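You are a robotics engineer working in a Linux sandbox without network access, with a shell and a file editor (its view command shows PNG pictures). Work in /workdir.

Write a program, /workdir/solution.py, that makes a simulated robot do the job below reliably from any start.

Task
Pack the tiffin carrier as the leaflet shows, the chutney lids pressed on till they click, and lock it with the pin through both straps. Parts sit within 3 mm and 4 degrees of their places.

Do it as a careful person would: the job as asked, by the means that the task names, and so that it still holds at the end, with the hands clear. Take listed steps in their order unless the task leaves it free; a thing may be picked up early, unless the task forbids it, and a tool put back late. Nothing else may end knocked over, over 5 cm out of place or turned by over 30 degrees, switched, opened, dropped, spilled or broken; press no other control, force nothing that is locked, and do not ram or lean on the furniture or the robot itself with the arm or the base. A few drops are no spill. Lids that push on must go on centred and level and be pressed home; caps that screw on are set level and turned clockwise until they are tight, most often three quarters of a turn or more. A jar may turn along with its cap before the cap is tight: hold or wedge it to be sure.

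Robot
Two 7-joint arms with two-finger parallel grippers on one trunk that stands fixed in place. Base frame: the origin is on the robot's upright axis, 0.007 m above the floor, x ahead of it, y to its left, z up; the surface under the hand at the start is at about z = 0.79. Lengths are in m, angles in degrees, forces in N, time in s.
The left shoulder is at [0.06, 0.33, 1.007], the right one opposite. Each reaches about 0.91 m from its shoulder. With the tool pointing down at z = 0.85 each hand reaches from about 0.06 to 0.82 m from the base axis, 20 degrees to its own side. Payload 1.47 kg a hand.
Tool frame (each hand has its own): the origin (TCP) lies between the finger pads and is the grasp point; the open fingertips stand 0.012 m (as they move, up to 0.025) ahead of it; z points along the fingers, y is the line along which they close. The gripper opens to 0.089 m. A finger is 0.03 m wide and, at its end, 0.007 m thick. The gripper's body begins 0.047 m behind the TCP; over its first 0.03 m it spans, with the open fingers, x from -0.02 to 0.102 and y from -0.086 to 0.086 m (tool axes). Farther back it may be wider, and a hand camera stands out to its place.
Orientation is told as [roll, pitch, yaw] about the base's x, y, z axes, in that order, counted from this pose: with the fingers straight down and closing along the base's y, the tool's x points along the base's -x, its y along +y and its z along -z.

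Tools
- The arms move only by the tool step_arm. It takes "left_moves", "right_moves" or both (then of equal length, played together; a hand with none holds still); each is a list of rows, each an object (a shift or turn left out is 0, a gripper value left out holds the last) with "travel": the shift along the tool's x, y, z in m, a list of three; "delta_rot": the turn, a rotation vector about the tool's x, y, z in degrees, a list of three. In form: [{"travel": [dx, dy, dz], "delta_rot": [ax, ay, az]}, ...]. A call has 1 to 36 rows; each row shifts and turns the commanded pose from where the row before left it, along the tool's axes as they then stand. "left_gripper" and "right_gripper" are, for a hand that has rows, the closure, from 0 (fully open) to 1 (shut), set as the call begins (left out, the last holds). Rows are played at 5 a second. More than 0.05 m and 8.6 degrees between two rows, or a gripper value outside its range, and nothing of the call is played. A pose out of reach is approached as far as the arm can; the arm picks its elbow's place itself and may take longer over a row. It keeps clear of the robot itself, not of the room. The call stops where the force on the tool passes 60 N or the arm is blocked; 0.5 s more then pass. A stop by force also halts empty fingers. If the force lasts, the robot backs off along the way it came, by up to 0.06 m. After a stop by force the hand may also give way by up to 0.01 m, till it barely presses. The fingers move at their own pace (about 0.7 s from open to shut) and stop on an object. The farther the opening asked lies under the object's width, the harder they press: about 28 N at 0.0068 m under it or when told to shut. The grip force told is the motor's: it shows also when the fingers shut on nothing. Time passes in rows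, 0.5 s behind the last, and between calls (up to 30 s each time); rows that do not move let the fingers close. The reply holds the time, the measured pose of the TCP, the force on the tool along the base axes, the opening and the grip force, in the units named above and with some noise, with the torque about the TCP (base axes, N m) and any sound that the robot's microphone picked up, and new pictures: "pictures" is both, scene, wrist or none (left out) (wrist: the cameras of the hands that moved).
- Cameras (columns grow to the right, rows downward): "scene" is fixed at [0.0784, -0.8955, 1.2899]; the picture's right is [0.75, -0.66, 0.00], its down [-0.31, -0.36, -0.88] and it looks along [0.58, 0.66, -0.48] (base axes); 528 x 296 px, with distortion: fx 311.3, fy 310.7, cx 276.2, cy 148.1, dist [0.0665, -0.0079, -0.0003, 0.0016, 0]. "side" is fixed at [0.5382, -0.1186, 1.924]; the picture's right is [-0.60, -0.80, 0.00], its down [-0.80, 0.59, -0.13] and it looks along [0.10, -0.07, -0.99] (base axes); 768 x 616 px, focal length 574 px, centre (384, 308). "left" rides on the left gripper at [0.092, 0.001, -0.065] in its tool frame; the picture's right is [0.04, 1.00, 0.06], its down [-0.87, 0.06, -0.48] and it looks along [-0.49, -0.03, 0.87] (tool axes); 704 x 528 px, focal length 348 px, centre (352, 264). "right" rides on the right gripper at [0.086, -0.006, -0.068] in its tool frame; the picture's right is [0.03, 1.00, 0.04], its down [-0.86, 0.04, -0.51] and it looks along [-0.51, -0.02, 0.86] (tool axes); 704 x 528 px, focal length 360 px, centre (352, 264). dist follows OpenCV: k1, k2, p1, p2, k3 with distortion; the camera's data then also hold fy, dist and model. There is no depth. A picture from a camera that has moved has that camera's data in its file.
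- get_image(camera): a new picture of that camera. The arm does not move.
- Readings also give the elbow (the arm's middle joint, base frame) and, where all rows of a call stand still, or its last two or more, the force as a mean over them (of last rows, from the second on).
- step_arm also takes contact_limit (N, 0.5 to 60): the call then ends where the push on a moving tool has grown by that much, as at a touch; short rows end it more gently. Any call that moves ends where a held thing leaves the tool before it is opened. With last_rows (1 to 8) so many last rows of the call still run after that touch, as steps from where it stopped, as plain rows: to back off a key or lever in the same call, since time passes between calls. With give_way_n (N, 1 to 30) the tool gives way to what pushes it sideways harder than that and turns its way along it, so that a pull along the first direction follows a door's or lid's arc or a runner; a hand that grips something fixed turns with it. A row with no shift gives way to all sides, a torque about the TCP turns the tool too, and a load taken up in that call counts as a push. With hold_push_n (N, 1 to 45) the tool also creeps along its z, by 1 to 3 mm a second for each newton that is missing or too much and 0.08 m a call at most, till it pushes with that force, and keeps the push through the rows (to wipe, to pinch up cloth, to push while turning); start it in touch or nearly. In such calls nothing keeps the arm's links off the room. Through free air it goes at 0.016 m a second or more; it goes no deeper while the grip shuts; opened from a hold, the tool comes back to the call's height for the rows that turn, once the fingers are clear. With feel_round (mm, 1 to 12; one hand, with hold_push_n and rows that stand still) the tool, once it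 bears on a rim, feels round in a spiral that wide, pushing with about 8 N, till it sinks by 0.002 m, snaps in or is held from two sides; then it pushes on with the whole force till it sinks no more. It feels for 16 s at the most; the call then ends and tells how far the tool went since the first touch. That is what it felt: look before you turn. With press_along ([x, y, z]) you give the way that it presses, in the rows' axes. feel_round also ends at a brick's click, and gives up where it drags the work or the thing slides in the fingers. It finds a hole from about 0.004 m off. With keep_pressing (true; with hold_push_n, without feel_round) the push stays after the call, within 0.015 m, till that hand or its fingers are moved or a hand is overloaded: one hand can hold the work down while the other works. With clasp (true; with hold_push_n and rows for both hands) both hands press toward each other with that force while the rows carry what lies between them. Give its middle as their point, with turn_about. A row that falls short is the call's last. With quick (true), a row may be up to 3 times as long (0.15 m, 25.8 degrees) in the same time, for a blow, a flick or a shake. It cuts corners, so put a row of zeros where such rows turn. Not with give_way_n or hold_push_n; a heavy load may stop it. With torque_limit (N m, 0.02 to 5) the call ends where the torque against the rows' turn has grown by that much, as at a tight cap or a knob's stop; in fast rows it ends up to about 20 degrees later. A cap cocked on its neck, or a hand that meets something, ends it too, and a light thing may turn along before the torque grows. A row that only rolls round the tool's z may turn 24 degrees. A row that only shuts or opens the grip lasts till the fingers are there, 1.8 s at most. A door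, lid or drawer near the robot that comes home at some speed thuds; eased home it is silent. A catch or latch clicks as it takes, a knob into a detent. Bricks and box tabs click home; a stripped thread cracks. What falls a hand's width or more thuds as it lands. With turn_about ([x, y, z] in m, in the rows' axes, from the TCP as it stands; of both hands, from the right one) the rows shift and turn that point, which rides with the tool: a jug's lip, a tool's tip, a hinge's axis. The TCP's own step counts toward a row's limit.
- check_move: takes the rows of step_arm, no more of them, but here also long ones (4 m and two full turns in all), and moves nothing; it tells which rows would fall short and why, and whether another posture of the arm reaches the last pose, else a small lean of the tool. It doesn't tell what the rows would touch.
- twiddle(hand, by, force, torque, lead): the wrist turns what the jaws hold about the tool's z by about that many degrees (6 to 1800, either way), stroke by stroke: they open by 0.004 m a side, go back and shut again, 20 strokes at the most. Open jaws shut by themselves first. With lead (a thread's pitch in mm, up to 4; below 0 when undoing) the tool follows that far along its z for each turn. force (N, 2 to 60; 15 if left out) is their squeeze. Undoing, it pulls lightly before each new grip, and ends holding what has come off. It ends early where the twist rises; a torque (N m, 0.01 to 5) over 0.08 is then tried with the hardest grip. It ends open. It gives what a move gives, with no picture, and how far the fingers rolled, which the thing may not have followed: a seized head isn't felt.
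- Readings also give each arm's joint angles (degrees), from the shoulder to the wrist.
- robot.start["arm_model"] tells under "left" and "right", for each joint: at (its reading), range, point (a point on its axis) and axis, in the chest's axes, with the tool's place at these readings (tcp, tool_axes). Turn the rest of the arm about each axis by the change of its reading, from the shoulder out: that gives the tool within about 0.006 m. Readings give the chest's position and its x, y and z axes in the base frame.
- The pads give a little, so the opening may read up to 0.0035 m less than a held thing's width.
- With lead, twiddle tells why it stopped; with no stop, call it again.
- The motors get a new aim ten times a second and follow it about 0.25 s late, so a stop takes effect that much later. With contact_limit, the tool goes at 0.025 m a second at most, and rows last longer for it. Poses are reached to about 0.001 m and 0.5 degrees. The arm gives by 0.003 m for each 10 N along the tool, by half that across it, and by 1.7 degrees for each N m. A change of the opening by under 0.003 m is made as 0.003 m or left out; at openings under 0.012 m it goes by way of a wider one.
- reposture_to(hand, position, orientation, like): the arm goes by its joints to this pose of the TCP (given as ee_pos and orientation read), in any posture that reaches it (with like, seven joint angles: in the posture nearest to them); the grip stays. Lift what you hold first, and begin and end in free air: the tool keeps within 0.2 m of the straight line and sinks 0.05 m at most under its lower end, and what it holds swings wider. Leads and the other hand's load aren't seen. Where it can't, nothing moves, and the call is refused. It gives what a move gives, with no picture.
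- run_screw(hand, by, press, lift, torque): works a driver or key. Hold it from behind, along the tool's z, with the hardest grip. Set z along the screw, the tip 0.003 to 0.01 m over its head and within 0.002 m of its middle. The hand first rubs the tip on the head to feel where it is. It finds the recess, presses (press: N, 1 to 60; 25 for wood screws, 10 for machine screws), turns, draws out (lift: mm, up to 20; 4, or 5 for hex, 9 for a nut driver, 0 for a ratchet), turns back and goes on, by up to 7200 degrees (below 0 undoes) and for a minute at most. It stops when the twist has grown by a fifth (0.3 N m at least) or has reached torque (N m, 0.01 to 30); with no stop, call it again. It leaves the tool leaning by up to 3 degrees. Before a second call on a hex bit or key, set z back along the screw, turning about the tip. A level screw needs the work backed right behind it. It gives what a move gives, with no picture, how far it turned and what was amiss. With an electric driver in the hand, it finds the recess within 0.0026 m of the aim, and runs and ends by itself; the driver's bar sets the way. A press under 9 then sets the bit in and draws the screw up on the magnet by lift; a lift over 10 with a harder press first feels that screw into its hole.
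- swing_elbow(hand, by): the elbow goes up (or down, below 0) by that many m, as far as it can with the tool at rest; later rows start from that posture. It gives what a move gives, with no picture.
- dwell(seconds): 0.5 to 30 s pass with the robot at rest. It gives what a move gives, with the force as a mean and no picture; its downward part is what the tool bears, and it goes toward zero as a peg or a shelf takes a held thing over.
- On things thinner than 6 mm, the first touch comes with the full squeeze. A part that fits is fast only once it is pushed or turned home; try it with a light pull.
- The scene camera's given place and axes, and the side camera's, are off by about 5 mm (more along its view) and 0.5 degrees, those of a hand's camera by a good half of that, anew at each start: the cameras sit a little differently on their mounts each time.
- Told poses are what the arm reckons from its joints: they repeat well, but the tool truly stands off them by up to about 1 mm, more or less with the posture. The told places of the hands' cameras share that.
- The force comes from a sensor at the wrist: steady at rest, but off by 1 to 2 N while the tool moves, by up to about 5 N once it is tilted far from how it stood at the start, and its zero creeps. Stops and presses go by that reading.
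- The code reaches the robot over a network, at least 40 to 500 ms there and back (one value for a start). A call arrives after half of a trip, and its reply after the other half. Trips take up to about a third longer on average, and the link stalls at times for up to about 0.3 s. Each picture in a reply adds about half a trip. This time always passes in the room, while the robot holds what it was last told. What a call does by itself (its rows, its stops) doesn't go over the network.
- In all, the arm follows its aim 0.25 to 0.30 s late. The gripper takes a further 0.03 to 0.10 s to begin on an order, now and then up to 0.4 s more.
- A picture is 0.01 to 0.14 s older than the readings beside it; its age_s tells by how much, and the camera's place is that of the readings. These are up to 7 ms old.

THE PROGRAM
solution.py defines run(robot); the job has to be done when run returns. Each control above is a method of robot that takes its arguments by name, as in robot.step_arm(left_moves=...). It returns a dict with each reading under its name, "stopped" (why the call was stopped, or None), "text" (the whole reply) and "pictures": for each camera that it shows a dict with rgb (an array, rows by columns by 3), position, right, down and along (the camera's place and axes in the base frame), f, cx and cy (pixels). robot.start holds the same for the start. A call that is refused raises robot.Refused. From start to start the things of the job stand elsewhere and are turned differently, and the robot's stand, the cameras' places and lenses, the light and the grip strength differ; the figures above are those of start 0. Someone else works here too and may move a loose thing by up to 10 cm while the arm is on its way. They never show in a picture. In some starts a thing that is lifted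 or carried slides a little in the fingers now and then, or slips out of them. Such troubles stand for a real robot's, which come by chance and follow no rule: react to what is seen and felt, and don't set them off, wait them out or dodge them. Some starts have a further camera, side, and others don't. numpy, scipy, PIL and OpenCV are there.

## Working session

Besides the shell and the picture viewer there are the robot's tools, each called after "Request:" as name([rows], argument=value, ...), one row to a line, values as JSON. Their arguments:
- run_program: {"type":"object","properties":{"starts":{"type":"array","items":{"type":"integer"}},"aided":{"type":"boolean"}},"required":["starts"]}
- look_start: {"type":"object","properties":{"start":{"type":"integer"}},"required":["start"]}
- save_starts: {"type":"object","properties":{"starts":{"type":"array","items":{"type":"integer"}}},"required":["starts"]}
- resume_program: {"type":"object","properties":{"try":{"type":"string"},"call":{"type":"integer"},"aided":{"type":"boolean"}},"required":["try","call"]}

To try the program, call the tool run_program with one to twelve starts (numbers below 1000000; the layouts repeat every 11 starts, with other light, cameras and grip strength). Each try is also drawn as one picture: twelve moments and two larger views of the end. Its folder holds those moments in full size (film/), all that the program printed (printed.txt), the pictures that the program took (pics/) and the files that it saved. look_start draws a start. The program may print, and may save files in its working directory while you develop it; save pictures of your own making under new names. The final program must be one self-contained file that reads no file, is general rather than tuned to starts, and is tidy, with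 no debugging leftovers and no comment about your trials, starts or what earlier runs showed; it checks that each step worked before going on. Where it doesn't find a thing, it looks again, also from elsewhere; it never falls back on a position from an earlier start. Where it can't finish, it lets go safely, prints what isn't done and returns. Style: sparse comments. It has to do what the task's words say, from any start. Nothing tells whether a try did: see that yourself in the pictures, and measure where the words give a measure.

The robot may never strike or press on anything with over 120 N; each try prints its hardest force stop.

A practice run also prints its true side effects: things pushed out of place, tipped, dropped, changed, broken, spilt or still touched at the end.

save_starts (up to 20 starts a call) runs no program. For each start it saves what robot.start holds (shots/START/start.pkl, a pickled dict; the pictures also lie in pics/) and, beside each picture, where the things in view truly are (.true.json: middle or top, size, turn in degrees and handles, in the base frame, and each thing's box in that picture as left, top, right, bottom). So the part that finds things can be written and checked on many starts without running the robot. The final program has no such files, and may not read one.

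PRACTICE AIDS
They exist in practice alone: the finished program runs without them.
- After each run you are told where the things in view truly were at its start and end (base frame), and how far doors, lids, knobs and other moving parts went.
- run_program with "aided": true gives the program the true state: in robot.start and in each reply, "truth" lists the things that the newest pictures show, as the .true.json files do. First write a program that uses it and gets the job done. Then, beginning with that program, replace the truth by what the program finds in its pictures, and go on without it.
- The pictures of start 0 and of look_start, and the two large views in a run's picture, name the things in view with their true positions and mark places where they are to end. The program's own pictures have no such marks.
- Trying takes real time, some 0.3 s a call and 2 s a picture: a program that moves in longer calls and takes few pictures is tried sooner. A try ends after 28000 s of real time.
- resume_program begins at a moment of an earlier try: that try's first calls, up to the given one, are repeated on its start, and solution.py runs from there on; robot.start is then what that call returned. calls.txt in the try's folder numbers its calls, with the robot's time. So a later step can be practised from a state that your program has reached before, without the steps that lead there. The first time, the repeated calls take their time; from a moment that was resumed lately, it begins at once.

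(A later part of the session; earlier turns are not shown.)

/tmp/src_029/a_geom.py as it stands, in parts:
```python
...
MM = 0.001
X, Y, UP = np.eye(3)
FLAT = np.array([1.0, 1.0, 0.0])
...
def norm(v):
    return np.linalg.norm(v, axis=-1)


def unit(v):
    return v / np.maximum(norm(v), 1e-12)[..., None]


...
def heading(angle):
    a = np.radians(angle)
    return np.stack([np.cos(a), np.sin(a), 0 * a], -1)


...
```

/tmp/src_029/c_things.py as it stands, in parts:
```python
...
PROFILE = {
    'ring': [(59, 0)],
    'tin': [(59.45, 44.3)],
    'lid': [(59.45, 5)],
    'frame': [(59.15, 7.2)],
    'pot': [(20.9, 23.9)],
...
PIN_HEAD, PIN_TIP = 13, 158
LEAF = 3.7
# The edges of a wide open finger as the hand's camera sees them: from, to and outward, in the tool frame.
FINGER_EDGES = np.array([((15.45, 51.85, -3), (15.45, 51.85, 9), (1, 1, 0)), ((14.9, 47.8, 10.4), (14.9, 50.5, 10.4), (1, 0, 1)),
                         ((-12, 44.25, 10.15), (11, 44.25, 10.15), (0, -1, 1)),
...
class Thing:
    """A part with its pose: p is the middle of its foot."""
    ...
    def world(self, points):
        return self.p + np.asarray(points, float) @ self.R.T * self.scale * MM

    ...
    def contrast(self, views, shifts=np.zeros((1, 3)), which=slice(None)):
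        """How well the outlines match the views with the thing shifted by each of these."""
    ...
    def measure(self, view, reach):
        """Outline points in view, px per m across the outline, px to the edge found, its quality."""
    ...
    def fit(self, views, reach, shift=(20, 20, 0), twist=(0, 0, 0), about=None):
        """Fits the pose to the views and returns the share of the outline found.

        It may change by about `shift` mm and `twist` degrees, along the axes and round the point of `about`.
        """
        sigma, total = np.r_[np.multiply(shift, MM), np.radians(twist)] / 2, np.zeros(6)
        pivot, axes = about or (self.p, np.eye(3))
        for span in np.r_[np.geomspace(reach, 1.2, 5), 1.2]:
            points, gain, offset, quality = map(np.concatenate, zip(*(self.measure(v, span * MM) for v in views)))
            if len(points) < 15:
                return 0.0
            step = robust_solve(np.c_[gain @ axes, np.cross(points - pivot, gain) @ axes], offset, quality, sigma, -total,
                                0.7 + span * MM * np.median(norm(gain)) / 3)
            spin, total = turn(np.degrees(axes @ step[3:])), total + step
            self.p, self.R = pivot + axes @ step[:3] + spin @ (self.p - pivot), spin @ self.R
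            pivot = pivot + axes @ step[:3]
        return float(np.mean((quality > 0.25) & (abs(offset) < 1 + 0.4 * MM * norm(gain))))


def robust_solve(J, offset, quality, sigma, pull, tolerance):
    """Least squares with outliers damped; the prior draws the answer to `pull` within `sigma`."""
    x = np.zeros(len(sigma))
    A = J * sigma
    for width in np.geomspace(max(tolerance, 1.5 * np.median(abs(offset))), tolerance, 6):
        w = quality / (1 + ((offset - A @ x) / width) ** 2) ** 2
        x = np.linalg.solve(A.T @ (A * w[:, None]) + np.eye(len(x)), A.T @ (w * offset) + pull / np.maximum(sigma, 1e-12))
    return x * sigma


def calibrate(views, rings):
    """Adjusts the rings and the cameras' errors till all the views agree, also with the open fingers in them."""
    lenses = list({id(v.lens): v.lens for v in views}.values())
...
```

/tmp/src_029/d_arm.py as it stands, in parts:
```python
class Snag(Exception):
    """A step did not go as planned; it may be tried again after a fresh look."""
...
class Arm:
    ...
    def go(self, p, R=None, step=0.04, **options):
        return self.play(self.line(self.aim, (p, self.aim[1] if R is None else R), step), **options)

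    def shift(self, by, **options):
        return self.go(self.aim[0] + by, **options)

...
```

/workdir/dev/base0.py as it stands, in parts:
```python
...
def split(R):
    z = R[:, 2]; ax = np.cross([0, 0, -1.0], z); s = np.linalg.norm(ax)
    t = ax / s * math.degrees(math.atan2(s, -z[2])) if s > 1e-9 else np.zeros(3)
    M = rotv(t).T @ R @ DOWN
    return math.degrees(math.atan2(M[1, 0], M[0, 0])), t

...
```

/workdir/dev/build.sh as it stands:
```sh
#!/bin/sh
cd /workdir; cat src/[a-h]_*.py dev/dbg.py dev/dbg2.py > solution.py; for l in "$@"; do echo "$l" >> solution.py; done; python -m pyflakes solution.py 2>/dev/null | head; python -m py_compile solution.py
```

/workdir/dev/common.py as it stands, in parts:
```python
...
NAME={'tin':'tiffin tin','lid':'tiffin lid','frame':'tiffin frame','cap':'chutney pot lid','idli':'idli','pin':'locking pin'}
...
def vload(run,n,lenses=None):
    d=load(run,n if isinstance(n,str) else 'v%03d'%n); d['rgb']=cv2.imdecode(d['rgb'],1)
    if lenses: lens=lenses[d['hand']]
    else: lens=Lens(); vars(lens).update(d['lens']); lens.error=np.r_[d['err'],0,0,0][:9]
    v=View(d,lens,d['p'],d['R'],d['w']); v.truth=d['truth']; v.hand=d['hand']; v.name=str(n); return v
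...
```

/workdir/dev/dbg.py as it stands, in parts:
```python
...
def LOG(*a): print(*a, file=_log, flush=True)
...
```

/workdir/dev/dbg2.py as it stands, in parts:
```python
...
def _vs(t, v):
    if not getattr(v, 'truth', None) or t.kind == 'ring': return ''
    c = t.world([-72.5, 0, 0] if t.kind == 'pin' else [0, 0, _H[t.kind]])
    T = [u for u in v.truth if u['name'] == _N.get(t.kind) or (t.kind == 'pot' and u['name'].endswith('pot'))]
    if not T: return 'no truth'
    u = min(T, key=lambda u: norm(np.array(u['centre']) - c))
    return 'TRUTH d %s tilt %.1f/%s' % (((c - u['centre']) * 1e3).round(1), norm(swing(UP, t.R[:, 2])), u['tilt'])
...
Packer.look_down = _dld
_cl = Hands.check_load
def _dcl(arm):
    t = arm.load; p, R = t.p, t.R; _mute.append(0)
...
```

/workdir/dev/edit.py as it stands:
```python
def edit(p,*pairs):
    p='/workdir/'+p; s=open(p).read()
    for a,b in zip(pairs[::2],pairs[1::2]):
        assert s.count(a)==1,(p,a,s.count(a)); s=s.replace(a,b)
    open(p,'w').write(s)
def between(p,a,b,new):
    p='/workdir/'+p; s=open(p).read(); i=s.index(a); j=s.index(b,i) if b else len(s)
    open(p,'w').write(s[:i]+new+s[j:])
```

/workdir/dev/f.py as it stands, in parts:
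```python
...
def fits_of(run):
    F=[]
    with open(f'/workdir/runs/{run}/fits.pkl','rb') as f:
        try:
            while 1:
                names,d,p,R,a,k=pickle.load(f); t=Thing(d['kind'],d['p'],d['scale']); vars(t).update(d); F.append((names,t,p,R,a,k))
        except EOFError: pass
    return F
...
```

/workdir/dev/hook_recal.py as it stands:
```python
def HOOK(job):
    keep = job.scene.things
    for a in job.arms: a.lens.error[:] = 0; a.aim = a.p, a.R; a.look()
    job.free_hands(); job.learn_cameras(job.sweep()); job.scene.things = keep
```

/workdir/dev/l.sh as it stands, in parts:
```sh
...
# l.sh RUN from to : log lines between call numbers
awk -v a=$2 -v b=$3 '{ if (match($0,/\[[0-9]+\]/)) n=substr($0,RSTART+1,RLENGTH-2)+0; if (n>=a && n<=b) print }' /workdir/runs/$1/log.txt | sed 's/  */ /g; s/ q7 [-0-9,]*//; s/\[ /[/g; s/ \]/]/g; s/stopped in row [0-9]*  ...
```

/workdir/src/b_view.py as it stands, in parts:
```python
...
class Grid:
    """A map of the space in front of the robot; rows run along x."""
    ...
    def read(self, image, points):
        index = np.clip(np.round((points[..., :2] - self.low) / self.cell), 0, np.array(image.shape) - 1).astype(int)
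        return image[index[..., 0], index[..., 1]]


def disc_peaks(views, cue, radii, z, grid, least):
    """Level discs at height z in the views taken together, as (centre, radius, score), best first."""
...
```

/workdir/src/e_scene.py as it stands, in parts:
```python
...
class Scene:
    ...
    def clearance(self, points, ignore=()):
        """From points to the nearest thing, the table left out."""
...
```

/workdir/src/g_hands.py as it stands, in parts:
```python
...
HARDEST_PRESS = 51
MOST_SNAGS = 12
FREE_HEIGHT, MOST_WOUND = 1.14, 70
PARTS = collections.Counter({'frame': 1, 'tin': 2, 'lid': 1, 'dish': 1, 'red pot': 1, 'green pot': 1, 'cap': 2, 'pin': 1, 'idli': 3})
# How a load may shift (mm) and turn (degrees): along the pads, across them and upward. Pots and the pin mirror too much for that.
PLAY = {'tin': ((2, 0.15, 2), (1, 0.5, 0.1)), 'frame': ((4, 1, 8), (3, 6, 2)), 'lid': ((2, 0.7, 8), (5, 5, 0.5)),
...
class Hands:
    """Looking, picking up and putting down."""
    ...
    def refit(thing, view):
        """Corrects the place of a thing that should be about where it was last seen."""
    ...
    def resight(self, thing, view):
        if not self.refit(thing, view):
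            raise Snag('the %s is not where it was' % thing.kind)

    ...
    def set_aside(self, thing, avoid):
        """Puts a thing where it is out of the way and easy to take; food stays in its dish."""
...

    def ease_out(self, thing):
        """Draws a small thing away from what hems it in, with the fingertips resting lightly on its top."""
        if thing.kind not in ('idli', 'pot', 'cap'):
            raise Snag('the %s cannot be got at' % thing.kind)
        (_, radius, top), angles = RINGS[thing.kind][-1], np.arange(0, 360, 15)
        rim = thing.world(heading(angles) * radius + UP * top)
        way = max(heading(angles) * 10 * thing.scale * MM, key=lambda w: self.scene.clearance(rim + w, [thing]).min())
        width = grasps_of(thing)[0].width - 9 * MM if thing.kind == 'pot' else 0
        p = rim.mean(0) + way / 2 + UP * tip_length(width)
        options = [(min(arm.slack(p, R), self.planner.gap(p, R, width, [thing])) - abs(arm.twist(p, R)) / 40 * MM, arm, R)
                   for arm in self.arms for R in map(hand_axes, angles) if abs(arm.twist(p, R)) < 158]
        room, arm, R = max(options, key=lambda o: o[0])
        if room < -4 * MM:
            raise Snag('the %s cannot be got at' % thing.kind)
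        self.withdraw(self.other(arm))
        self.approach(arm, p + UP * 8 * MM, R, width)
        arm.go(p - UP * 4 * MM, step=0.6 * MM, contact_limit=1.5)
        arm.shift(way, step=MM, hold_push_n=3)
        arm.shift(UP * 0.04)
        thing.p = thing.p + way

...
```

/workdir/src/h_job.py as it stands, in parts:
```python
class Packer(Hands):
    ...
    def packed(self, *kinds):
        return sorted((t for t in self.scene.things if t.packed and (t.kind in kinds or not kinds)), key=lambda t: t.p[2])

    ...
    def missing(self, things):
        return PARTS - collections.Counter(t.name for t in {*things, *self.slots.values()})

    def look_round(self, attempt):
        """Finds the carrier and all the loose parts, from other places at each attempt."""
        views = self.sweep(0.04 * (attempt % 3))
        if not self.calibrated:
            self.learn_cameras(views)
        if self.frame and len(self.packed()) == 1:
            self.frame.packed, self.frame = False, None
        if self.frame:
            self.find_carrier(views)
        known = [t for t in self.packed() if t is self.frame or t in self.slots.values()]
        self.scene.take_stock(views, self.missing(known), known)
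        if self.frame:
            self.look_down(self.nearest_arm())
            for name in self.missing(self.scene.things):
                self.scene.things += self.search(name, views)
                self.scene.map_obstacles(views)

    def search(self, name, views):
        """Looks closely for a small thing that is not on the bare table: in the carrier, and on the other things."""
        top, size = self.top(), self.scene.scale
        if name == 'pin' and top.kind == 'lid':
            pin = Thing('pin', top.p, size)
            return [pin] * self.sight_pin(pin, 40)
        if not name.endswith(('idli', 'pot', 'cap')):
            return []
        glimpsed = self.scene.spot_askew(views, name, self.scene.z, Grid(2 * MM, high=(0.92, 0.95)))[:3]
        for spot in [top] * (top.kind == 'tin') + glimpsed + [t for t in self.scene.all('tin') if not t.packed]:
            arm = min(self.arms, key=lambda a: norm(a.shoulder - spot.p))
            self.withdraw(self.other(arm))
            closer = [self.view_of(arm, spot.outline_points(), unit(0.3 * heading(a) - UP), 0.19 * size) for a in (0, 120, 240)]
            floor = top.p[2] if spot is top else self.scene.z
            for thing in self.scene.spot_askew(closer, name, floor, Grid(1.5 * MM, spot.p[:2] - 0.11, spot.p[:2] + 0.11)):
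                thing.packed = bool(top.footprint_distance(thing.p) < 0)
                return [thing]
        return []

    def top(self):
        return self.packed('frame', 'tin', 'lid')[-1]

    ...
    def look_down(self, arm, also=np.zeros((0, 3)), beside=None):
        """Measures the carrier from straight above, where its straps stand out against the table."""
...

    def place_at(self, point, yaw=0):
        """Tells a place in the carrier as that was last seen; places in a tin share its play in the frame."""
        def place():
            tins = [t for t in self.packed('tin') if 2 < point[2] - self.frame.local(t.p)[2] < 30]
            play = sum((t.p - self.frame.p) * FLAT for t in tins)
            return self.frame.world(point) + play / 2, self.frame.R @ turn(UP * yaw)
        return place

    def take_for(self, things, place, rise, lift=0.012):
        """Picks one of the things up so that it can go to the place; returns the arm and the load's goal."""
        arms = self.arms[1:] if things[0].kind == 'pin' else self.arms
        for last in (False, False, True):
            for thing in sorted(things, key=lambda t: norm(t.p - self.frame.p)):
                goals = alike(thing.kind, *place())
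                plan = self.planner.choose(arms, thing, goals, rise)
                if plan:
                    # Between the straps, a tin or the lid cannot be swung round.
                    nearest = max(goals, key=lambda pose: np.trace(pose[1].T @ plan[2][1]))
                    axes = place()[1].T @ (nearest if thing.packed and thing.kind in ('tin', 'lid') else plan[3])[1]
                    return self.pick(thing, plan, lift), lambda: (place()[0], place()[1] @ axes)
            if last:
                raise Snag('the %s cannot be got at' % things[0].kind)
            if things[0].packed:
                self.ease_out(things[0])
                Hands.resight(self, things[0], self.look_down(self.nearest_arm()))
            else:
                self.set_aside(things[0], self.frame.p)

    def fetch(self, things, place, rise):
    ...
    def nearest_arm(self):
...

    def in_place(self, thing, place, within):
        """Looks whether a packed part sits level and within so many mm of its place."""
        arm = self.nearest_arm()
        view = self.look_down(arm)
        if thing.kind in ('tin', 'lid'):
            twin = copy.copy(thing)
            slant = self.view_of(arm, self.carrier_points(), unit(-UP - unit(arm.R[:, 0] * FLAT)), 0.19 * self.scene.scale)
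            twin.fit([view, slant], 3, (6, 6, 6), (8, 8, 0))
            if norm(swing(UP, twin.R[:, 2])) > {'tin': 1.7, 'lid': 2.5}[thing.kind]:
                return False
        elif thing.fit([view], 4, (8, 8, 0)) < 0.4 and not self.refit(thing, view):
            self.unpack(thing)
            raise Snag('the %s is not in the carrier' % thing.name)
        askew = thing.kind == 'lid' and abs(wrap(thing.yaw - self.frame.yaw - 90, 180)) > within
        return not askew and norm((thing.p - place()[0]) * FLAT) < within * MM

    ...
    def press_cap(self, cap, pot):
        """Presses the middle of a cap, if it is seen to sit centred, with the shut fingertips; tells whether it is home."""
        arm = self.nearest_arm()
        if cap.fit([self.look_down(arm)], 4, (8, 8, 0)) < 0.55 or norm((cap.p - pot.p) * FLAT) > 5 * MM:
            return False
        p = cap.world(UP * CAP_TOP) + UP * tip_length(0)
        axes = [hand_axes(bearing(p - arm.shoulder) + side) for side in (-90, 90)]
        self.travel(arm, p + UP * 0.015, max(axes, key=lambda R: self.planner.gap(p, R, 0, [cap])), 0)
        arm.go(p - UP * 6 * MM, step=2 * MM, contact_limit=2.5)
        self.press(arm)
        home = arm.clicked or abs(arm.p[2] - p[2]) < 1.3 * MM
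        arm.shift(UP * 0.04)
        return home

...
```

```bash
cd /workdir && cat > dev/t_any.py <<'E'
exec(open('/workdir/dev/f.py').read().split("if __name__")[0])
import re
rows=[]
rng=np.random.default_rng(0)
for f in sorted(glob.glob('/workdir/runs/0[12][0-9]_start*/fits.pkl')):
    run=f.split('/')[-2]
    if run[:3] not in ('019','020','022','029'): continue
    for names,t,p,R,a,k in fits_of(run):
        if t.kind in('idli','cap') and t.cue=='any' and len(names)==1 and a[:2]==(4,(8,8,0)):
            v=vload(run,names[0])
            T=[u for u in v.truth or [] if u['name']==NAME[t.kind]]
            d=min([norm((t.p-u['centre'])*FLAT) for u in T]+[9])
            if d>3*MM: continue
            def score(th):
                sh=th.fit([v],4,(8,8,0)); _,g,o,q=th.measure(v,1.2*MM); ok=abs(o)<1+.4*MM*norm(g)
                return sh,th.contrast([v])[0],np.mean(ok*(q>.4)),np.mean(ok*q)
            tr=score(copy.copy(t)); fl=[]
            for _ in range(6):
                th=copy.copy(t); th.p=t.p+heading(rng.uniform(0,360))*rng.uniform(6,25)*MM; s=score(th)
                if norm(th.p-t.p)>3*MM: fl.append(s)
            rows.append((run,names[0],t.kind,tr,fl))
pickle.dump(rows,open('/tmp/any.pkl','wb'))
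for kind in('idli','cap'):
    tr=np.array([r[3] for r in rows if r[2]==kind]); fl=np.array([x for r in rows if r[2]==kind for x in r[4]])
    print(kind,len(tr)); print(np.percentile(tr,[0,1,5,50],0).round(2).T); print(np.percentile(fl,[50,95,99,100],0).round(2).T)
print(sorted([(round(r[3][0],2),r[0],r[1],r[2]) for r in rows])[:6])
E
python dev/t_any.py
```

```text
idli 279
[[0.76 0.82 0.9  0.97]
 [0.61 0.71 0.78 0.93]
 [0.74 0.77 0.86 0.97]
 [0.49 0.56 0.6  0.71]]
[[0.47 0.62 0.68 0.81]
 [0.54 0.79 0.86 0.97]
 [0.32 0.51 0.6  0.75]
 [0.28 0.38 0.42 0.5 ]]
cap 291
[[0.65 0.71 0.83 1.  ]
 [0.61 0.64 0.73 0.97]
 [0.62 0.69 0.76 1.  ]
 [0.48 0.57 0.62 0.78]]
[[0.36 0.56 0.62 0.71]
 [0.47 0.7  0.77 0.92]
 [0.26 0.43 0.53 0.65]
 [0.25 0.34 0.38 0.42]]
[(0.65, '029_start90', 'v082', 'cap'), (0.67, '020_start63', 'v097', 'cap'), (0.71, '029_start82', 'v077', 'cap'), (0.71, '029_start90', 'v092', 'cap'), (0.72, '020_start63', 'v103', 'cap'), (0.72, '029_start82', 'v067', 'cap')]
```

```bash
cd /workdir && python - <<'E'
exec(open('dev/edit.py').read())
edit('src/c_things.py', """        return float(np.mean((quality > 0.25) & (abs(offset) < 1 + 0.4 * MM * norm(gain))))
""", '''        return float(np.mean((quality > 0.25) & (abs(offset) < 1 + 0.4 * MM * norm(gain))))

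    def sight(self, view):
        """Moves a small thing to the clearest disc near it and tells whether there is one; on steel, faint edges are everywhere."""
        (radius, top), found = np.multiply(max(PROFILE[self.kind]), self.scale * MM), []
        peaks = disc_peaks([view], self.cue, [radius], self.p[2] + top, Grid(MM, self.p[:2] - 0.06, self.p[:2] + 0.06), 0.15)
        for p in [self.p] + [centre - UP * top for centre, _, _ in peaks if norm((centre - self.p) * FLAT) < radius][:4]:
            twin = copy.copy(self)
            twin.p = p
            if twin.fit([view], 4, (8, 8, 0)):
                _, gain, offset, quality = twin.measure(view, 1.2 * MM)
                found.append((np.mean(quality * (abs(offset) < 1 + 0.4 * MM * norm(gain))), twin.p))
        sharpness, self.p = max([(CLEAR_EDGE, self.p)] + found, key=lambda f: f[0])
        return sharpness > CLEAR_EDGE
''', "LEAF = 3.7\n", "LEAF = 3.7\nCLEAR_EDGE = 0.42\n")
edit('src/h_job.py', "        elif thing.fit([view], 4, (8, 8, 0)) < 0.4 and not self.refit(thing, view):\n", "        elif not thing.sight(view):\n",
"if cap.fit([self.look_down(arm)], 4, (8, 8, 0)) < 0.55 or norm(", "if not cap.sight(self.look_down(arm)) or norm(",
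"""                Hands.resight(self, things[0], self.look_down(self.nearest_arm()))
""", """                self.look_into()
""",
"""            self.look_down(self.nearest_arm())
            for name in self.missing(self.scene.things):
""", """            self.look_into()
            for name in self.missing(self.scene.things).elements():
""",
"""    def place_at(self""", '''    def look_into(self):
        """Takes note of where the things in the open tin lie now."""
        view = self.look_down(self.nearest_arm())
        for thing in self.packed(*SMALL):
            if thing.p[2] > self.top().p[2]:
                thing.sight(view)

    def place_at(self''',
"name.endswith(('idli', 'pot', 'cap'))", "name.endswith(SMALL)")
edit('src/g_hands.py', "        if thing.kind not in ('idli', 'pot', 'cap'):\n", "        if thing.kind not in SMALL:\n",
"# How a load may shift", "SMALL = 'idli', 'pot', 'cap'\n# How a load may shift",
"""        arm.go(p - UP * 4 * MM, step=0.6 * MM, contact_limit=1.5)
        arm.shift(way, step=MM, hold_push_n=3)
""", """        if not arm.go(p - UP * 6 * MM, step=0.6 * MM, contact_limit=1.5):
            raise Snag('the %s is not where it was' % thing.kind)
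        arm.shift(way, step=MM, hold_push_n=3)
""")
E
cat > dev/t_sight.py <<'E'
exec(open('/workdir/dev/f.py').read().split("if __name__")[0])
src=open('/workdir/src/c_things.py').read()
rng=np.random.default_rng(0); rows=collections.defaultdict(list)
for f in sorted(glob.glob('/workdir/runs/0[12][0-9]_start*/fits.pkl')):
    run=f.split('/')[-2]
    if run[:3] not in ('018','019','020','022','029'): continue
    for names,t,p,R,a,k in fits_of(run):
        if t.kind in SMALL and t.packed and len(names)==1 and a[:2]==(4,(8,8,0)):
            v=vload(run,names[0])
            if v.eye[2]-t.p[2]<.16*t.scale or (t.kind=='pot' and norm((v.p-t.p)*FLAT)<.012 and v.p[2]-t.p[2]<.14): continue
            T=[u for u in v.truth or [] if u['name']==NAME.get(t.kind) or t.kind=='pot' and u['name'].endswith('pot')]
            D=lambda q:min([norm((q-u['centre'])*FLAT) for u in T]+[9])
            if D(t.p)>3*MM: continue
            th=copy.copy(t); th.p=p; ok=th.sight(v); _,g,o,q=th.measure(v,1.2*MM); sh=np.mean(q*(abs(o)<1+.4*MM*norm(g)))
            t2=copy.copy(t); t2.p=t.p+heading(rng.uniform(0,360))*rng.uniform(6,19)*MM; ok2=t2.sight(v)
            rows[t.kind].append((sh,ok,norm(th.p-t.p)*1e3,D(t.p)*1e3,D(th.p)*1e3,ok2,norm(t2.p-t.p)*1e3,run,names[0]))
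for k,r in rows.items():
    A=np.array([x[:7] for x in r],float); print(k,len(r),'sharp',np.percentile(A[:,0],[0,1,5,50]).round(2),'ok',A[:,1].mean(),'change max',A[:,2].max().round(2),'rms err old/new',np.sqrt((A[:,3:5]**2).mean(0)).round(2),'displaced found',A[:,5].mean(),(A[:,6]<1).mean(), [(round(x[0],2),x[7],x[8]) for x in sorted(r)[:3]])
E
python dev/t_sight.py
```

```text
idli 353 sharp [0.49 0.56 0.6  0.71] ok 1.0 change max 1.11 rms err old/new [0.96 0.94] displaced found 0.9830028328611898 0.9546742209631728 [(np.float64(0.49), '029_start86', 'v047'), (np.float64(0.54), '029_start87', 'v032'), (np.float64(0.56), '020_start63', 'v055')]
pot 151 sharp [0.59 0.62 0.76 0.89] ok 1.0 change max 0.01 rms err old/new [0.81 0.81] displaced found 1.0 1.0 [(np.float64(0.59), '029_start90', 'v070'), (np.float64(0.61), '018_start26', 'v118'), (np.float64(0.63), '019_start49', 'v073')]
cap 367 sharp [0.48 0.57 0.64 0.79] ok 1.0 change max 1.0 rms err old/new [0.88 0.88] displaced found 0.997275204359673 0.997275204359673 [(np.float64(0.48), '029_start90', 'v082'), (np.float64(0.51), '020_start63', 'v097'), (np.float64(0.52), '029_start90', 'v092')]
```

```bash
cd /workdir && python - <<'E'
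exec(open('dev/edit.py').read())
edit('dev/dbg2.py', "_cl = Hands.check_load\n", """_si = Thing.sight
def _dsi(self, v):
    p = self.p; _mute.append(0)
    try: r = _si(self, v)
    finally: sh = _mute[1:]; _mute.clear()
    LOG('    sight', self.kind, r, sh, 'moved', ((self.p - p) * 1e3).round(1), _vs(self, v), v.name)
    return r
Thing.sight = _dsi
_cl = Hands.check_load
""")
E
dev/build.sh "MOST_SNAGS = 4" "RESUME='/workdir/runs/029_start81/state180.pkl'" "STOP_AT=3" "SKIP_LOOK=False" "$(cat dev/hook_recal.py)"
```

```text
(no output)
```

Request:
resume_program(try="030_start103", call=122, aided=true)

```text
start 103: the program ran to its end; ended at 1324 s after 299 calls; force stops 0; side effects: none; picture: runs/032_start103/film.png
truly, at the start (base frame, m): tiffin frame middle [0.753, -0.176, 0.769], turned -128.0 degrees; tiffin tin middle [0.592, -0.011, 0.733], turned 169.0 degrees; tiffin tin middle [0.575, -0.238, 0.733], turned -175.0 degrees; idli middle [0.773, 0.207, 0.723], turned 17.0 degrees; idli middle [0.684, 0.241, 0.723], turned 97.0 degrees; idli middle [0.705, 0.183, 0.723], turned -104.0 degrees; mint chutney pot middle [0.61, -0.404, 0.722], turned 178.0 degrees; tomato chutney pot middle [0.627, -0.473, 0.722], turned 167.0 degrees; tiffin lid middle [0.76, 0.014, 0.734], turned -72.0 degrees; locking pin middle [0.725, -0.43, 0.714], turned -58.0 degrees; chutney pot lid middle [0.477, -0.396, 0.714], turned 169.0 degrees; chutney pot lid middle [0.527, -0.483, 0.714], turned 166.0 degrees; cream cleaner middle [0.485, -0.674, 0.813], turned 62.0 degrees; steel idli dish middle [0.723, 0.214, 0.719], turned -166.0 degrees
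truly, at the end (base frame, m): tiffin frame middle [0.6, 0.0, 0.769], turned -90.0 degrees; tiffin tin middle [0.651, 0.379, 0.733], turned 139.0 degrees; tiffin tin middle [0.602, -0.001, 0.738], turned -46.0 degrees; idli middle [0.586, -0.027, 0.728], turned -98.0 degrees; idli middle [0.586, 0.026, 0.728], turned -40.0 degrees; idli middle [0.632, -0.002, 0.728], turned -64.0 degrees; mint chutney pot middle [0.61, -0.404, 0.722], turned 178.0 degrees; tomato chutney pot middle [0.627, -0.473, 0.722], turned 167.0 degrees; tiffin lid middle [0.76, 0.014, 0.734], turned -72.0 degrees; locking pin middle [0.725, -0.43, 0.714], turned -58.0 degrees; chutney pot lid middle [0.477, -0.396, 0.714], turned 169.0 degrees; chutney pot lid middle [0.527, -0.483, 0.714], turned 166.0 degrees
Snag: the idli cannot be got at
Snag: the idli cannot be got at
Snag: the idli slipped in the fingers
The carrier is packed and locked.
```

```bash
cd /workdir && sed -n '/> look_into/,$p' runs/032_start103/log.txt | grep -v "^  \[\|^    down\|^    fit\|^    load\|free_hands\|find_carrier\|bring_frame\|STATE\|=====\|pack_idlis\|look_into\|in_place \[\|< pick\|SNAG pack " | cut -c1-125 | sed 's/\[0\.[0-9, .]*\] moved/moved/' | head -64
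```

```text
    sight idli True moved [ 5.2 11.1  0. ] TRUTH d [0.4 0.8 1.3] tilt 0.0/0 v028
> search [69] idli (  )
< search (idli)
> pack [77] idli [ 0.  28.   8.1]
    sight idli True moved [-0.1  0.4  0. ] TRUTH d [0.2 0.5 1.3] tilt 0.0/0 v032
< in_place False
> ease_out [79] idli
    sight idli True moved [0.1 0.1 0. ] TRUTH d [ 0.6 -0.8 -0.1] tilt 0.0/0 v033
    sight idli True moved [ 0.6 -1.9  0. ] TRUTH d [ 0.4 -0.2  1.3] tilt 0.0/0 v033
> ease_out [85] idli
    sight idli True moved [ 0.2 -0.3  0. ] TRUTH d [ 0.6 -0.8 -0.1] tilt 0.0/0 v034
    sight idli True moved [-0.4  0.   0. ] TRUTH d [ 0.1 -0.2  1.3] tilt 0.0/0 v034
> look_round [95] 1
    sight idli True moved [0.1 0.2 0. ] TRUTH d [0.2 0.2 1.3] tilt 0.0/0 v043
> search [115] idli (  )
< search (idli)
> pack [122] idli [ 0.  28.   8.1]
    sight idli True moved [0.1 0.2 0. ] TRUTH d [-0.  -0.2  1.3] tilt 0.0/0 v047
< in_place False
> ease_out [124] idli
    sight idli True moved [-0.   1.1  0. ] TRUTH d [-0.  -0.2 -0.2] tilt 0.0/0 v048
    sight idli True moved [-0.8 -1.1  0. ] TRUTH d [-0.4 -0.9  1.3] tilt 0.0/0 v048
> ease_out [131] idli
    sight idli True moved [ 0.1 -0.2  0. ] TRUTH d [ 0.1 -0.9 -0.2] tilt 0.0/0 v049
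    sight idli True moved [0.  0.1 0. ] TRUTH d [ 0.  -0.5  1.3] tilt 0.0/0 v049
> look_round [140] 2
    sight idli True moved [0.3 0.2 0. ] TRUTH d [0.5 0.8 1.3] tilt 0.0/0 v058
> search [160] idli (  )
< search (idli)
> pack [167] idli [ 0.  28.   8.1]
    sight idli True moved [-0.2  0.   0. ] TRUTH d [0.4 0.2 1.3] tilt 0.0/0 v062
< in_place False
> ease_out [169] idli
    sight idli True moved [-0.5  0.9  0. ] TRUTH d [ 0.3 -0.8 -0.6] tilt 0.0/0 v063
    sight idli True moved [-4.9  0.1  0. ] TRUTH d [-0.6 -1.   1.3] tilt 0.0/0 v063
> pick [176] idli (left tilt21 ([0.6034 0.022  0.7185] )) 0.0060
< lower 0.0000
    sight idli True moved [-0.  -0.4  0. ] TRUTH d [ 0.7 -0.4  1.3] tilt 0.0/0 v066
< in_place True
> pack [193] idli [-24.2487 -14.       8.1   ]
> fetch [193] (idli)  0.0607
> ease_out [193] idli
    sight idli True moved [-4.2 -2.   0. ] TRUTH d [ 0.6 -0.3 -0.6] tilt 0.0/0 v067
    sight idli True moved [ 0.3 -0.1  0. ] TRUTH d [0.7 0.8 1.3] tilt 0.0/0 v067
> pick [199] idli (left tilt10 ([ 0.5906 -0.0363  0.7165] )) 0.0120
< fetch (left )
< lower -0.0008
    sight idli True moved [0.1 0.3 0. ] TRUTH d [ 0.4 -0.8  1.3] tilt 0.0/0 v072
< in_place True
> pack [219] idli [ 24.2487 -14.       8.1   ]
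> fetch [219] (idli)  0.0607
> pick [219] idli (left tilt10 ([0.7729 0.2071 0.7136] )) 0.0120
< SNAG pick the idli slipped in the fingers
< SNAG fetch the idli slipped in the fingers
> look_round [233] 3
    sight idli True moved [ 0.3 -0.2  0. ] TRUTH d [1.  0.6 1.3] tilt 0.0/0 v083
    sight idli True moved [-0.4 -0.1  0. ] TRUTH d [0.2 0.  1.3] tilt 0.0/0 v083
> pack [253] idli [ 0.  28.   8.1]
    sight idli True moved [ 0.2 -0.2  0. ] TRUTH d [0.9 0.4 1.3] tilt 0.0/0 v084
< in_place True
> pack [255] idli [-24.2487 -14.       8.1   ]
    sight idli True moved [-0.1  0.1  0. ] TRUTH d [-0.1  0.3  1.3] tilt 0.0/0 v085
< in_place True
> pack [257] idli [ 24.2487 -14.       8.1   ]
```

```bash
cd /workdir && python - <<'E'
exec(open('dev/edit.py').read())
edit('src/g_hands.py', '''    def ease_out(self, thing):
        """Draws a small thing away from what hems it in, with the fingertips resting lightly on its top."""
''', '''    def ease_out(self, thing, goals=()):
        """Draws a small thing to a goal, or else away from what hems it in, with the fingertips resting lightly on its top."""
''', """        way = max(heading(angles) * 10 * thing.scale * MM, key=lambda w: self.scene.clearance(rim + w, [thing]).min())
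""", """        ways = [(goal - thing.p) * FLAT for goal in goals] or heading(angles) * 10 * thing.scale * MM
        way = max(ways, key=lambda w: self.scene.clearance(rim + w, [thing]).min())
""", "p = rim.mean(0) + way / 2 + UP", "p = rim.mean(0) + unit(way) * 5 * MM + UP",
"MOST_SNAGS = 12", "MOST_SNAGS = 16")
edit('src/h_job.py', """        for last in (False, False, True):
""", """        for relay in (not things[0].packed, False):
""", """            if last:
                raise Snag('the %s cannot be got at' % things[0].kind)
            if things[0].packed:
                self.ease_out(things[0])
                self.look_into()
            else:
                self.set_aside(things[0], self.frame.p)
""", """            if not relay:
                self.ease_out(things[0], place()[:1] if things[0] in self.slots.values() else ())
                raise Snag('the %s was hemmed in' % things[0].kind)
            self.set_aside(things[0], self.frame.p)
""")
E
dev/build.sh "MOST_SNAGS = 6" "RESUME='/workdir/runs/029_start81/state180.pkl'" "STOP_AT=3" "SKIP_LOOK=False" "$(cat dev/hook_recal.py)"
```

```text
(no output)
```

Request:
resume_program(try="030_start103", call=122, aided=true)

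```text
start 103: the program ran to its end; ended at 1135 s after 292 calls; force stops 0; side effects: none; picture: runs/033_start103/film.png
truly, at the start (base frame, m): tiffin frame middle [0.753, -0.176, 0.769], turned -128.0 degrees; tiffin tin middle [0.592, -0.011, 0.733], turned 169.0 degrees; tiffin tin middle [0.575, -0.238, 0.733], turned -175.0 degrees; idli middle [0.773, 0.207, 0.723], turned 17.0 degrees; idli middle [0.684, 0.241, 0.723], turned 97.0 degrees; idli middle [0.705, 0.183, 0.723], turned -104.0 degrees; mint chutney pot middle [0.61, -0.404, 0.722], turned 178.0 degrees; tomato chutney pot middle [0.627, -0.473, 0.722], turned 167.0 degrees; tiffin lid middle [0.76, 0.014, 0.734], turned -72.0 degrees; locking pin middle [0.725, -0.43, 0.714], turned -58.0 degrees; chutney pot lid middle [0.477, -0.396, 0.714], turned 169.0 degrees; chutney pot lid middle [0.527, -0.483, 0.714], turned 166.0 degrees; cream cleaner middle [0.485, -0.674, 0.813], turned 62.0 degrees; steel idli dish middle [0.723, 0.214, 0.719], turned -166.0 degrees
truly, at the end (base frame, m): tiffin frame middle [0.6, 0.0, 0.769], turned -90.0 degrees; tiffin tin middle [0.651, 0.379, 0.733], turned 139.0 degrees; tiffin tin middle [0.599, -0.002, 0.738], turned -46.0 degrees; idli middle [0.585, -0.027, 0.728], turned -93.0 degrees; idli middle [0.584, 0.025, 0.728], turned -11.0 degrees; idli middle [0.631, 0.0, 0.728], turned -39.0 degrees; mint chutney pot middle [0.61, -0.404, 0.722], turned 178.0 degrees; tomato chutney pot middle [0.627, -0.473, 0.722], turned 167.0 degrees; tiffin lid middle [0.76, 0.014, 0.734], turned -72.0 degrees; locking pin middle [0.725, -0.43, 0.714], turned -58.0 degrees; chutney pot lid middle [0.477, -0.396, 0.714], turned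 169.0 degrees; chutney pot lid middle [0.527, -0.483, 0.714], turned 166.0 degrees
Snag: the idli was hemmed in
Snag: the idli was hemmed in
Snag: the idli was hemmed in
Snag: the idli slipped in the fingers
The carrier is packed and locked.
```

```bash
cd /workdir; grep "> ease_out\|sight idli" runs/033_start103/log.txt | sed 's/\[0\.[0-9, .]*\] moved/moved/' | cut -c1-120 | head -12; grep STATE runs/029_start82/log.txt | tr '\n' ' '; cat > dev/hook_pot.py <<'E'
def HOOK(job):
    job.look_into()
    for pot in job.packed('pot'):
        job.ease_out(pot, [job.frame.world(heading(60 if pot.cue == 'red' else -100) * 34)])
E
grep -n "def ease_out" -A24 src/g_hands.py | head -3
```

```text
    sight idli True moved [ 5.2 11.2  0. ] TRUTH d [0.4 0.5 1. ] tilt 0.0/0 v028
    sight idli True moved [ 0.  -0.1  0. ] TRUTH d [0.4 0.3 1. ] tilt 0.0/0 v032
> ease_out [77] idli ([ 0.6308 -0.      0.7182])
    sight idli True moved [-1.   2.6  0. ] TRUTH d [ 0.6 -0.2  1. ] tilt 0.0/0 v041
    sight idli True moved [ 0. -0.  0.] TRUTH d [ 0.5 -0.3  1. ] tilt 0.0/0 v045
> ease_out [114] idli ([ 0.6306 -0.0005  0.7182])
    sight idli True moved [0.5 0.7 0. ] TRUTH d [ 0.3 -0.   1. ] tilt 0.0/0 v054
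    sight idli True moved [-0.   0.1  0. ] TRUTH d [0.4 0.3 1. ] tilt 0.0/0 v058
> ease_out [150] idli ()
    sight idli True moved [-0.1  0.   0. ] TRUTH d [0.3 0.  1. ] tilt 0.0/0 v067
    sight idli True moved [ 0.1 -0.   0. ] TRUTH d [0.6 0.1 1. ] tilt 0.0/0 v071
    sight idli True moved [0.1 0.1 0. ] TRUTH d [0.8 0.2 1. ] tilt 0.0/0 v083
STATE 69 0 STATE 69 1 STATE 92 2 STATE 157 3 STATE 180 4 STATE 201 5 STATE 220 6 STATE 253 7 STATE 285 8 STATE 293 9 STATE 318 10 249:    def ease_out(self, thing, goals=()):
250-        """Draws a small thing to a goal, or else away from what hems it in, with the fingertips resting lightly on its top."""
251-        if thing.kind not in SMALL:
```

```bash
cd /workdir && dev/build.sh "MOST_SNAGS = 6" "RESUME='/workdir/runs/029_start82/state220.pkl'" "STOP_AT=9" "SKIP_LOOK=False" "$(cat dev/hook_pot.py)"
```

```text
(no output)
```

Request:
resume_program(try="029_start82", call=220, aided=true)

```text
start 82: the program ran to its end; ended at 982 s after 206 calls; force stops 0; side effects: none; picture: runs/034_start82/film.png
truly, at the start (base frame, m): tiffin frame middle [0.741, -0.159, 0.762], turned -117.0 degrees; tiffin tin middle [0.612, 0.008, 0.729], turned 159.0 degrees; tiffin tin middle [0.604, -0.183, 0.729], turned -160.0 degrees; idli middle [0.756, 0.255, 0.72], turned 164.0 degrees; idli middle [0.69, 0.275, 0.72], turned 163.0 degrees; idli middle [0.683, 0.215, 0.72], turned 13.0 degrees; mint chutney pot middle [0.663, -0.266, 0.718], turned -179.0 degrees; tomato chutney pot middle [0.637, -0.416, 0.718], turned 178.0 degrees; tiffin lid middle [0.82, 0.052, 0.729], turned -102.0 degrees; locking pin middle [0.789, -0.339, 0.711], turned -124.0 degrees; chutney pot lid middle [0.609,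 -0.311, 0.711], turned 144.0 degrees; chutney pot lid middle [0.552, -0.423, 0.711], turned 157.0 degrees
truly, at the end (base frame, m): tiffin frame middle [0.608, -0.001, 0.762], turned -90.0 degrees; tiffin tin middle [0.609, -0.001, 0.774], turned 130.0 degrees; tiffin tin middle [0.608, -0.001, 0.733], turned -19.0 degrees; idli middle [0.594, -0.027, 0.724], turned 31.0 degrees; idli middle [0.595, 0.022, 0.724], turned 169.0 degrees; idli middle [0.636, -0.002, 0.724], turned 134.0 degrees; mint chutney pot middle [0.582, -0.002, 0.767], turned 130.0 degrees; tomato chutney pot middle [0.636, -0.002, 0.767], turned -164.0 degrees; tiffin lid middle [0.82, 0.052, 0.729], turned -102.0 degrees; locking pin middle [0.789, -0.339, 0.711], turned -124.0 degrees; chutney pot lid middle [0.636, -0.002, 0.777], turned 153.0 degrees; chutney pot lid middle [0.582, -0.002, 0.777], turned 148.0 degrees
The carrier is packed and locked.
```

```bash
cd /workdir; grep -A5 "> ease_out" runs/034_start82/log.txt | sed 's/q7 [-0-9,]*//; s/ M \[[^]]*\]//' | cut -c1-140 | head -14; grep "sight pot\|> pick" runs/034_start82/log.txt | sed 's/\[[01]\.[0-9, .]*\] moved/moved/' | cut -c1-120 | head -12
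```

```text
> ease_out [4] pot ([ 0.6399 -0.0175  0.7061])
  [5] t567 r n22 [ 0.4001 -0.4603  1.219 ] err [ 0.1 -0.3 -1. ] 0.3 F [ 1.  -0.3 -1. ] w 48.1/0.0    
  [6] UNWIND right 13
  [7] t574 l n23 [ 0.6374 -0.0046  0.8114] err [-0.8  0.6 -0. ] 0.2 F [ 0.4 -0.6 -0.7] w 34.7/0.0    
  [8] t578 l n24 [ 0.6377 -0.0053  0.8038] err [-0.5 -0.1  6.4] 0.0 F [0.1 0.  0.1] w 34.7/0.6  1.5 TOUCH 
  [9] t582 l n18 [ 0.6415 -0.0217  0.8033] err [ 1.3  0.9 -0.5] 0.2 F [-0.8  1.2  3.4] w 35.3/0.1    
--
> ease_out [10] pot ([0.5762 0.0056 0.7061])
  [11] t586 l n9 [0.5794 0.0028 0.8101] err [ 0.1 -0.4 -1.3] 0.4 F [ 0.1 -0.4 -0.4] w 34.7/0.0    
  [12] t590 l n23 [0.5794 0.0024 0.8035] err [ 0.1 -0.8  6.1] 0.2 F [0.  0.  0.6] w 34.7/0.0  1.5 TOUCH 
  [13] t592 l n9 [0.5739 0.0078 0.8032] err [ 1.5 -0.  -0.3] 0.3 F [ 0.9 -1.5  2.6] w 35.3/1.0    
  [14] t594 l n2 [0.572  0.0081 0.8403] err [-0.8  0.3 -3.1] 0.1 F [ 0.1 -0.1 -0.7] w 34.7/0.0    
> free_hands [14]
    sight pot True moved [-0.1 -0.   0. ] TRUTH d [-0.6 -0.2 -0. ] tilt 0.0/0 v002
    sight pot True moved [0. 0. 0.] TRUTH d [ 0.2  0.2 -0. ] tilt 0.0/0 v002
    sight pot True moved [-1.2  8.2  0. ] TRUTH d [ 0.7  0.  -0. ] tilt 0.0/0 v011
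    sight pot True moved [ 5.3 -5.2  0. ] TRUTH d [ 0.4 -0.4 -0. ] tilt 0.0/0 v011
    sight pot True moved [-0.   0.1  0. ] TRUTH d [ 0.5  0.2 -0. ] tilt 0.0/0 v012
> pick [39] pot (left tilt7 ([ 0.6355 -0.0098  0.7548] )) 0.0060
    sight pot True moved [0.2 0.1 0. ] TRUTH d [ 0.7  0.5 -0. ] tilt 0.0/0 v015
> pick [56] cap (right tilt0 ([ 0.6094 -0.3114  0.7061] )) 0.0120
> pick [89] cap (left tilt0 ([ 0.6317 -0.0036  0.7721] )) 0.0060
    sight pot True moved [ 0.3 -0.2  0. ] TRUTH d [-0.1 -0.2 -0. ] tilt 0.0/0 v025
> pick [106] pot (left tilt7 ([ 0.5789 -0.0002  0.7548] )) 0.0060
    sight pot True moved [ 0.6 -0.1  0. ] TRUTH d [ 0.6  0.1 -0. ] tilt 0.0/0 v028
```

```bash
cd /workdir && cat src/[a-h]_*.py > solution.py; python -m py_compile solution.py; awk 'length>135' solution.py | wc -l; md5sum solution.py; cp solution.py dev/final_035.py
```

```text
0
905517b9ca745bb7230f351d33dac54b  solution.py
```

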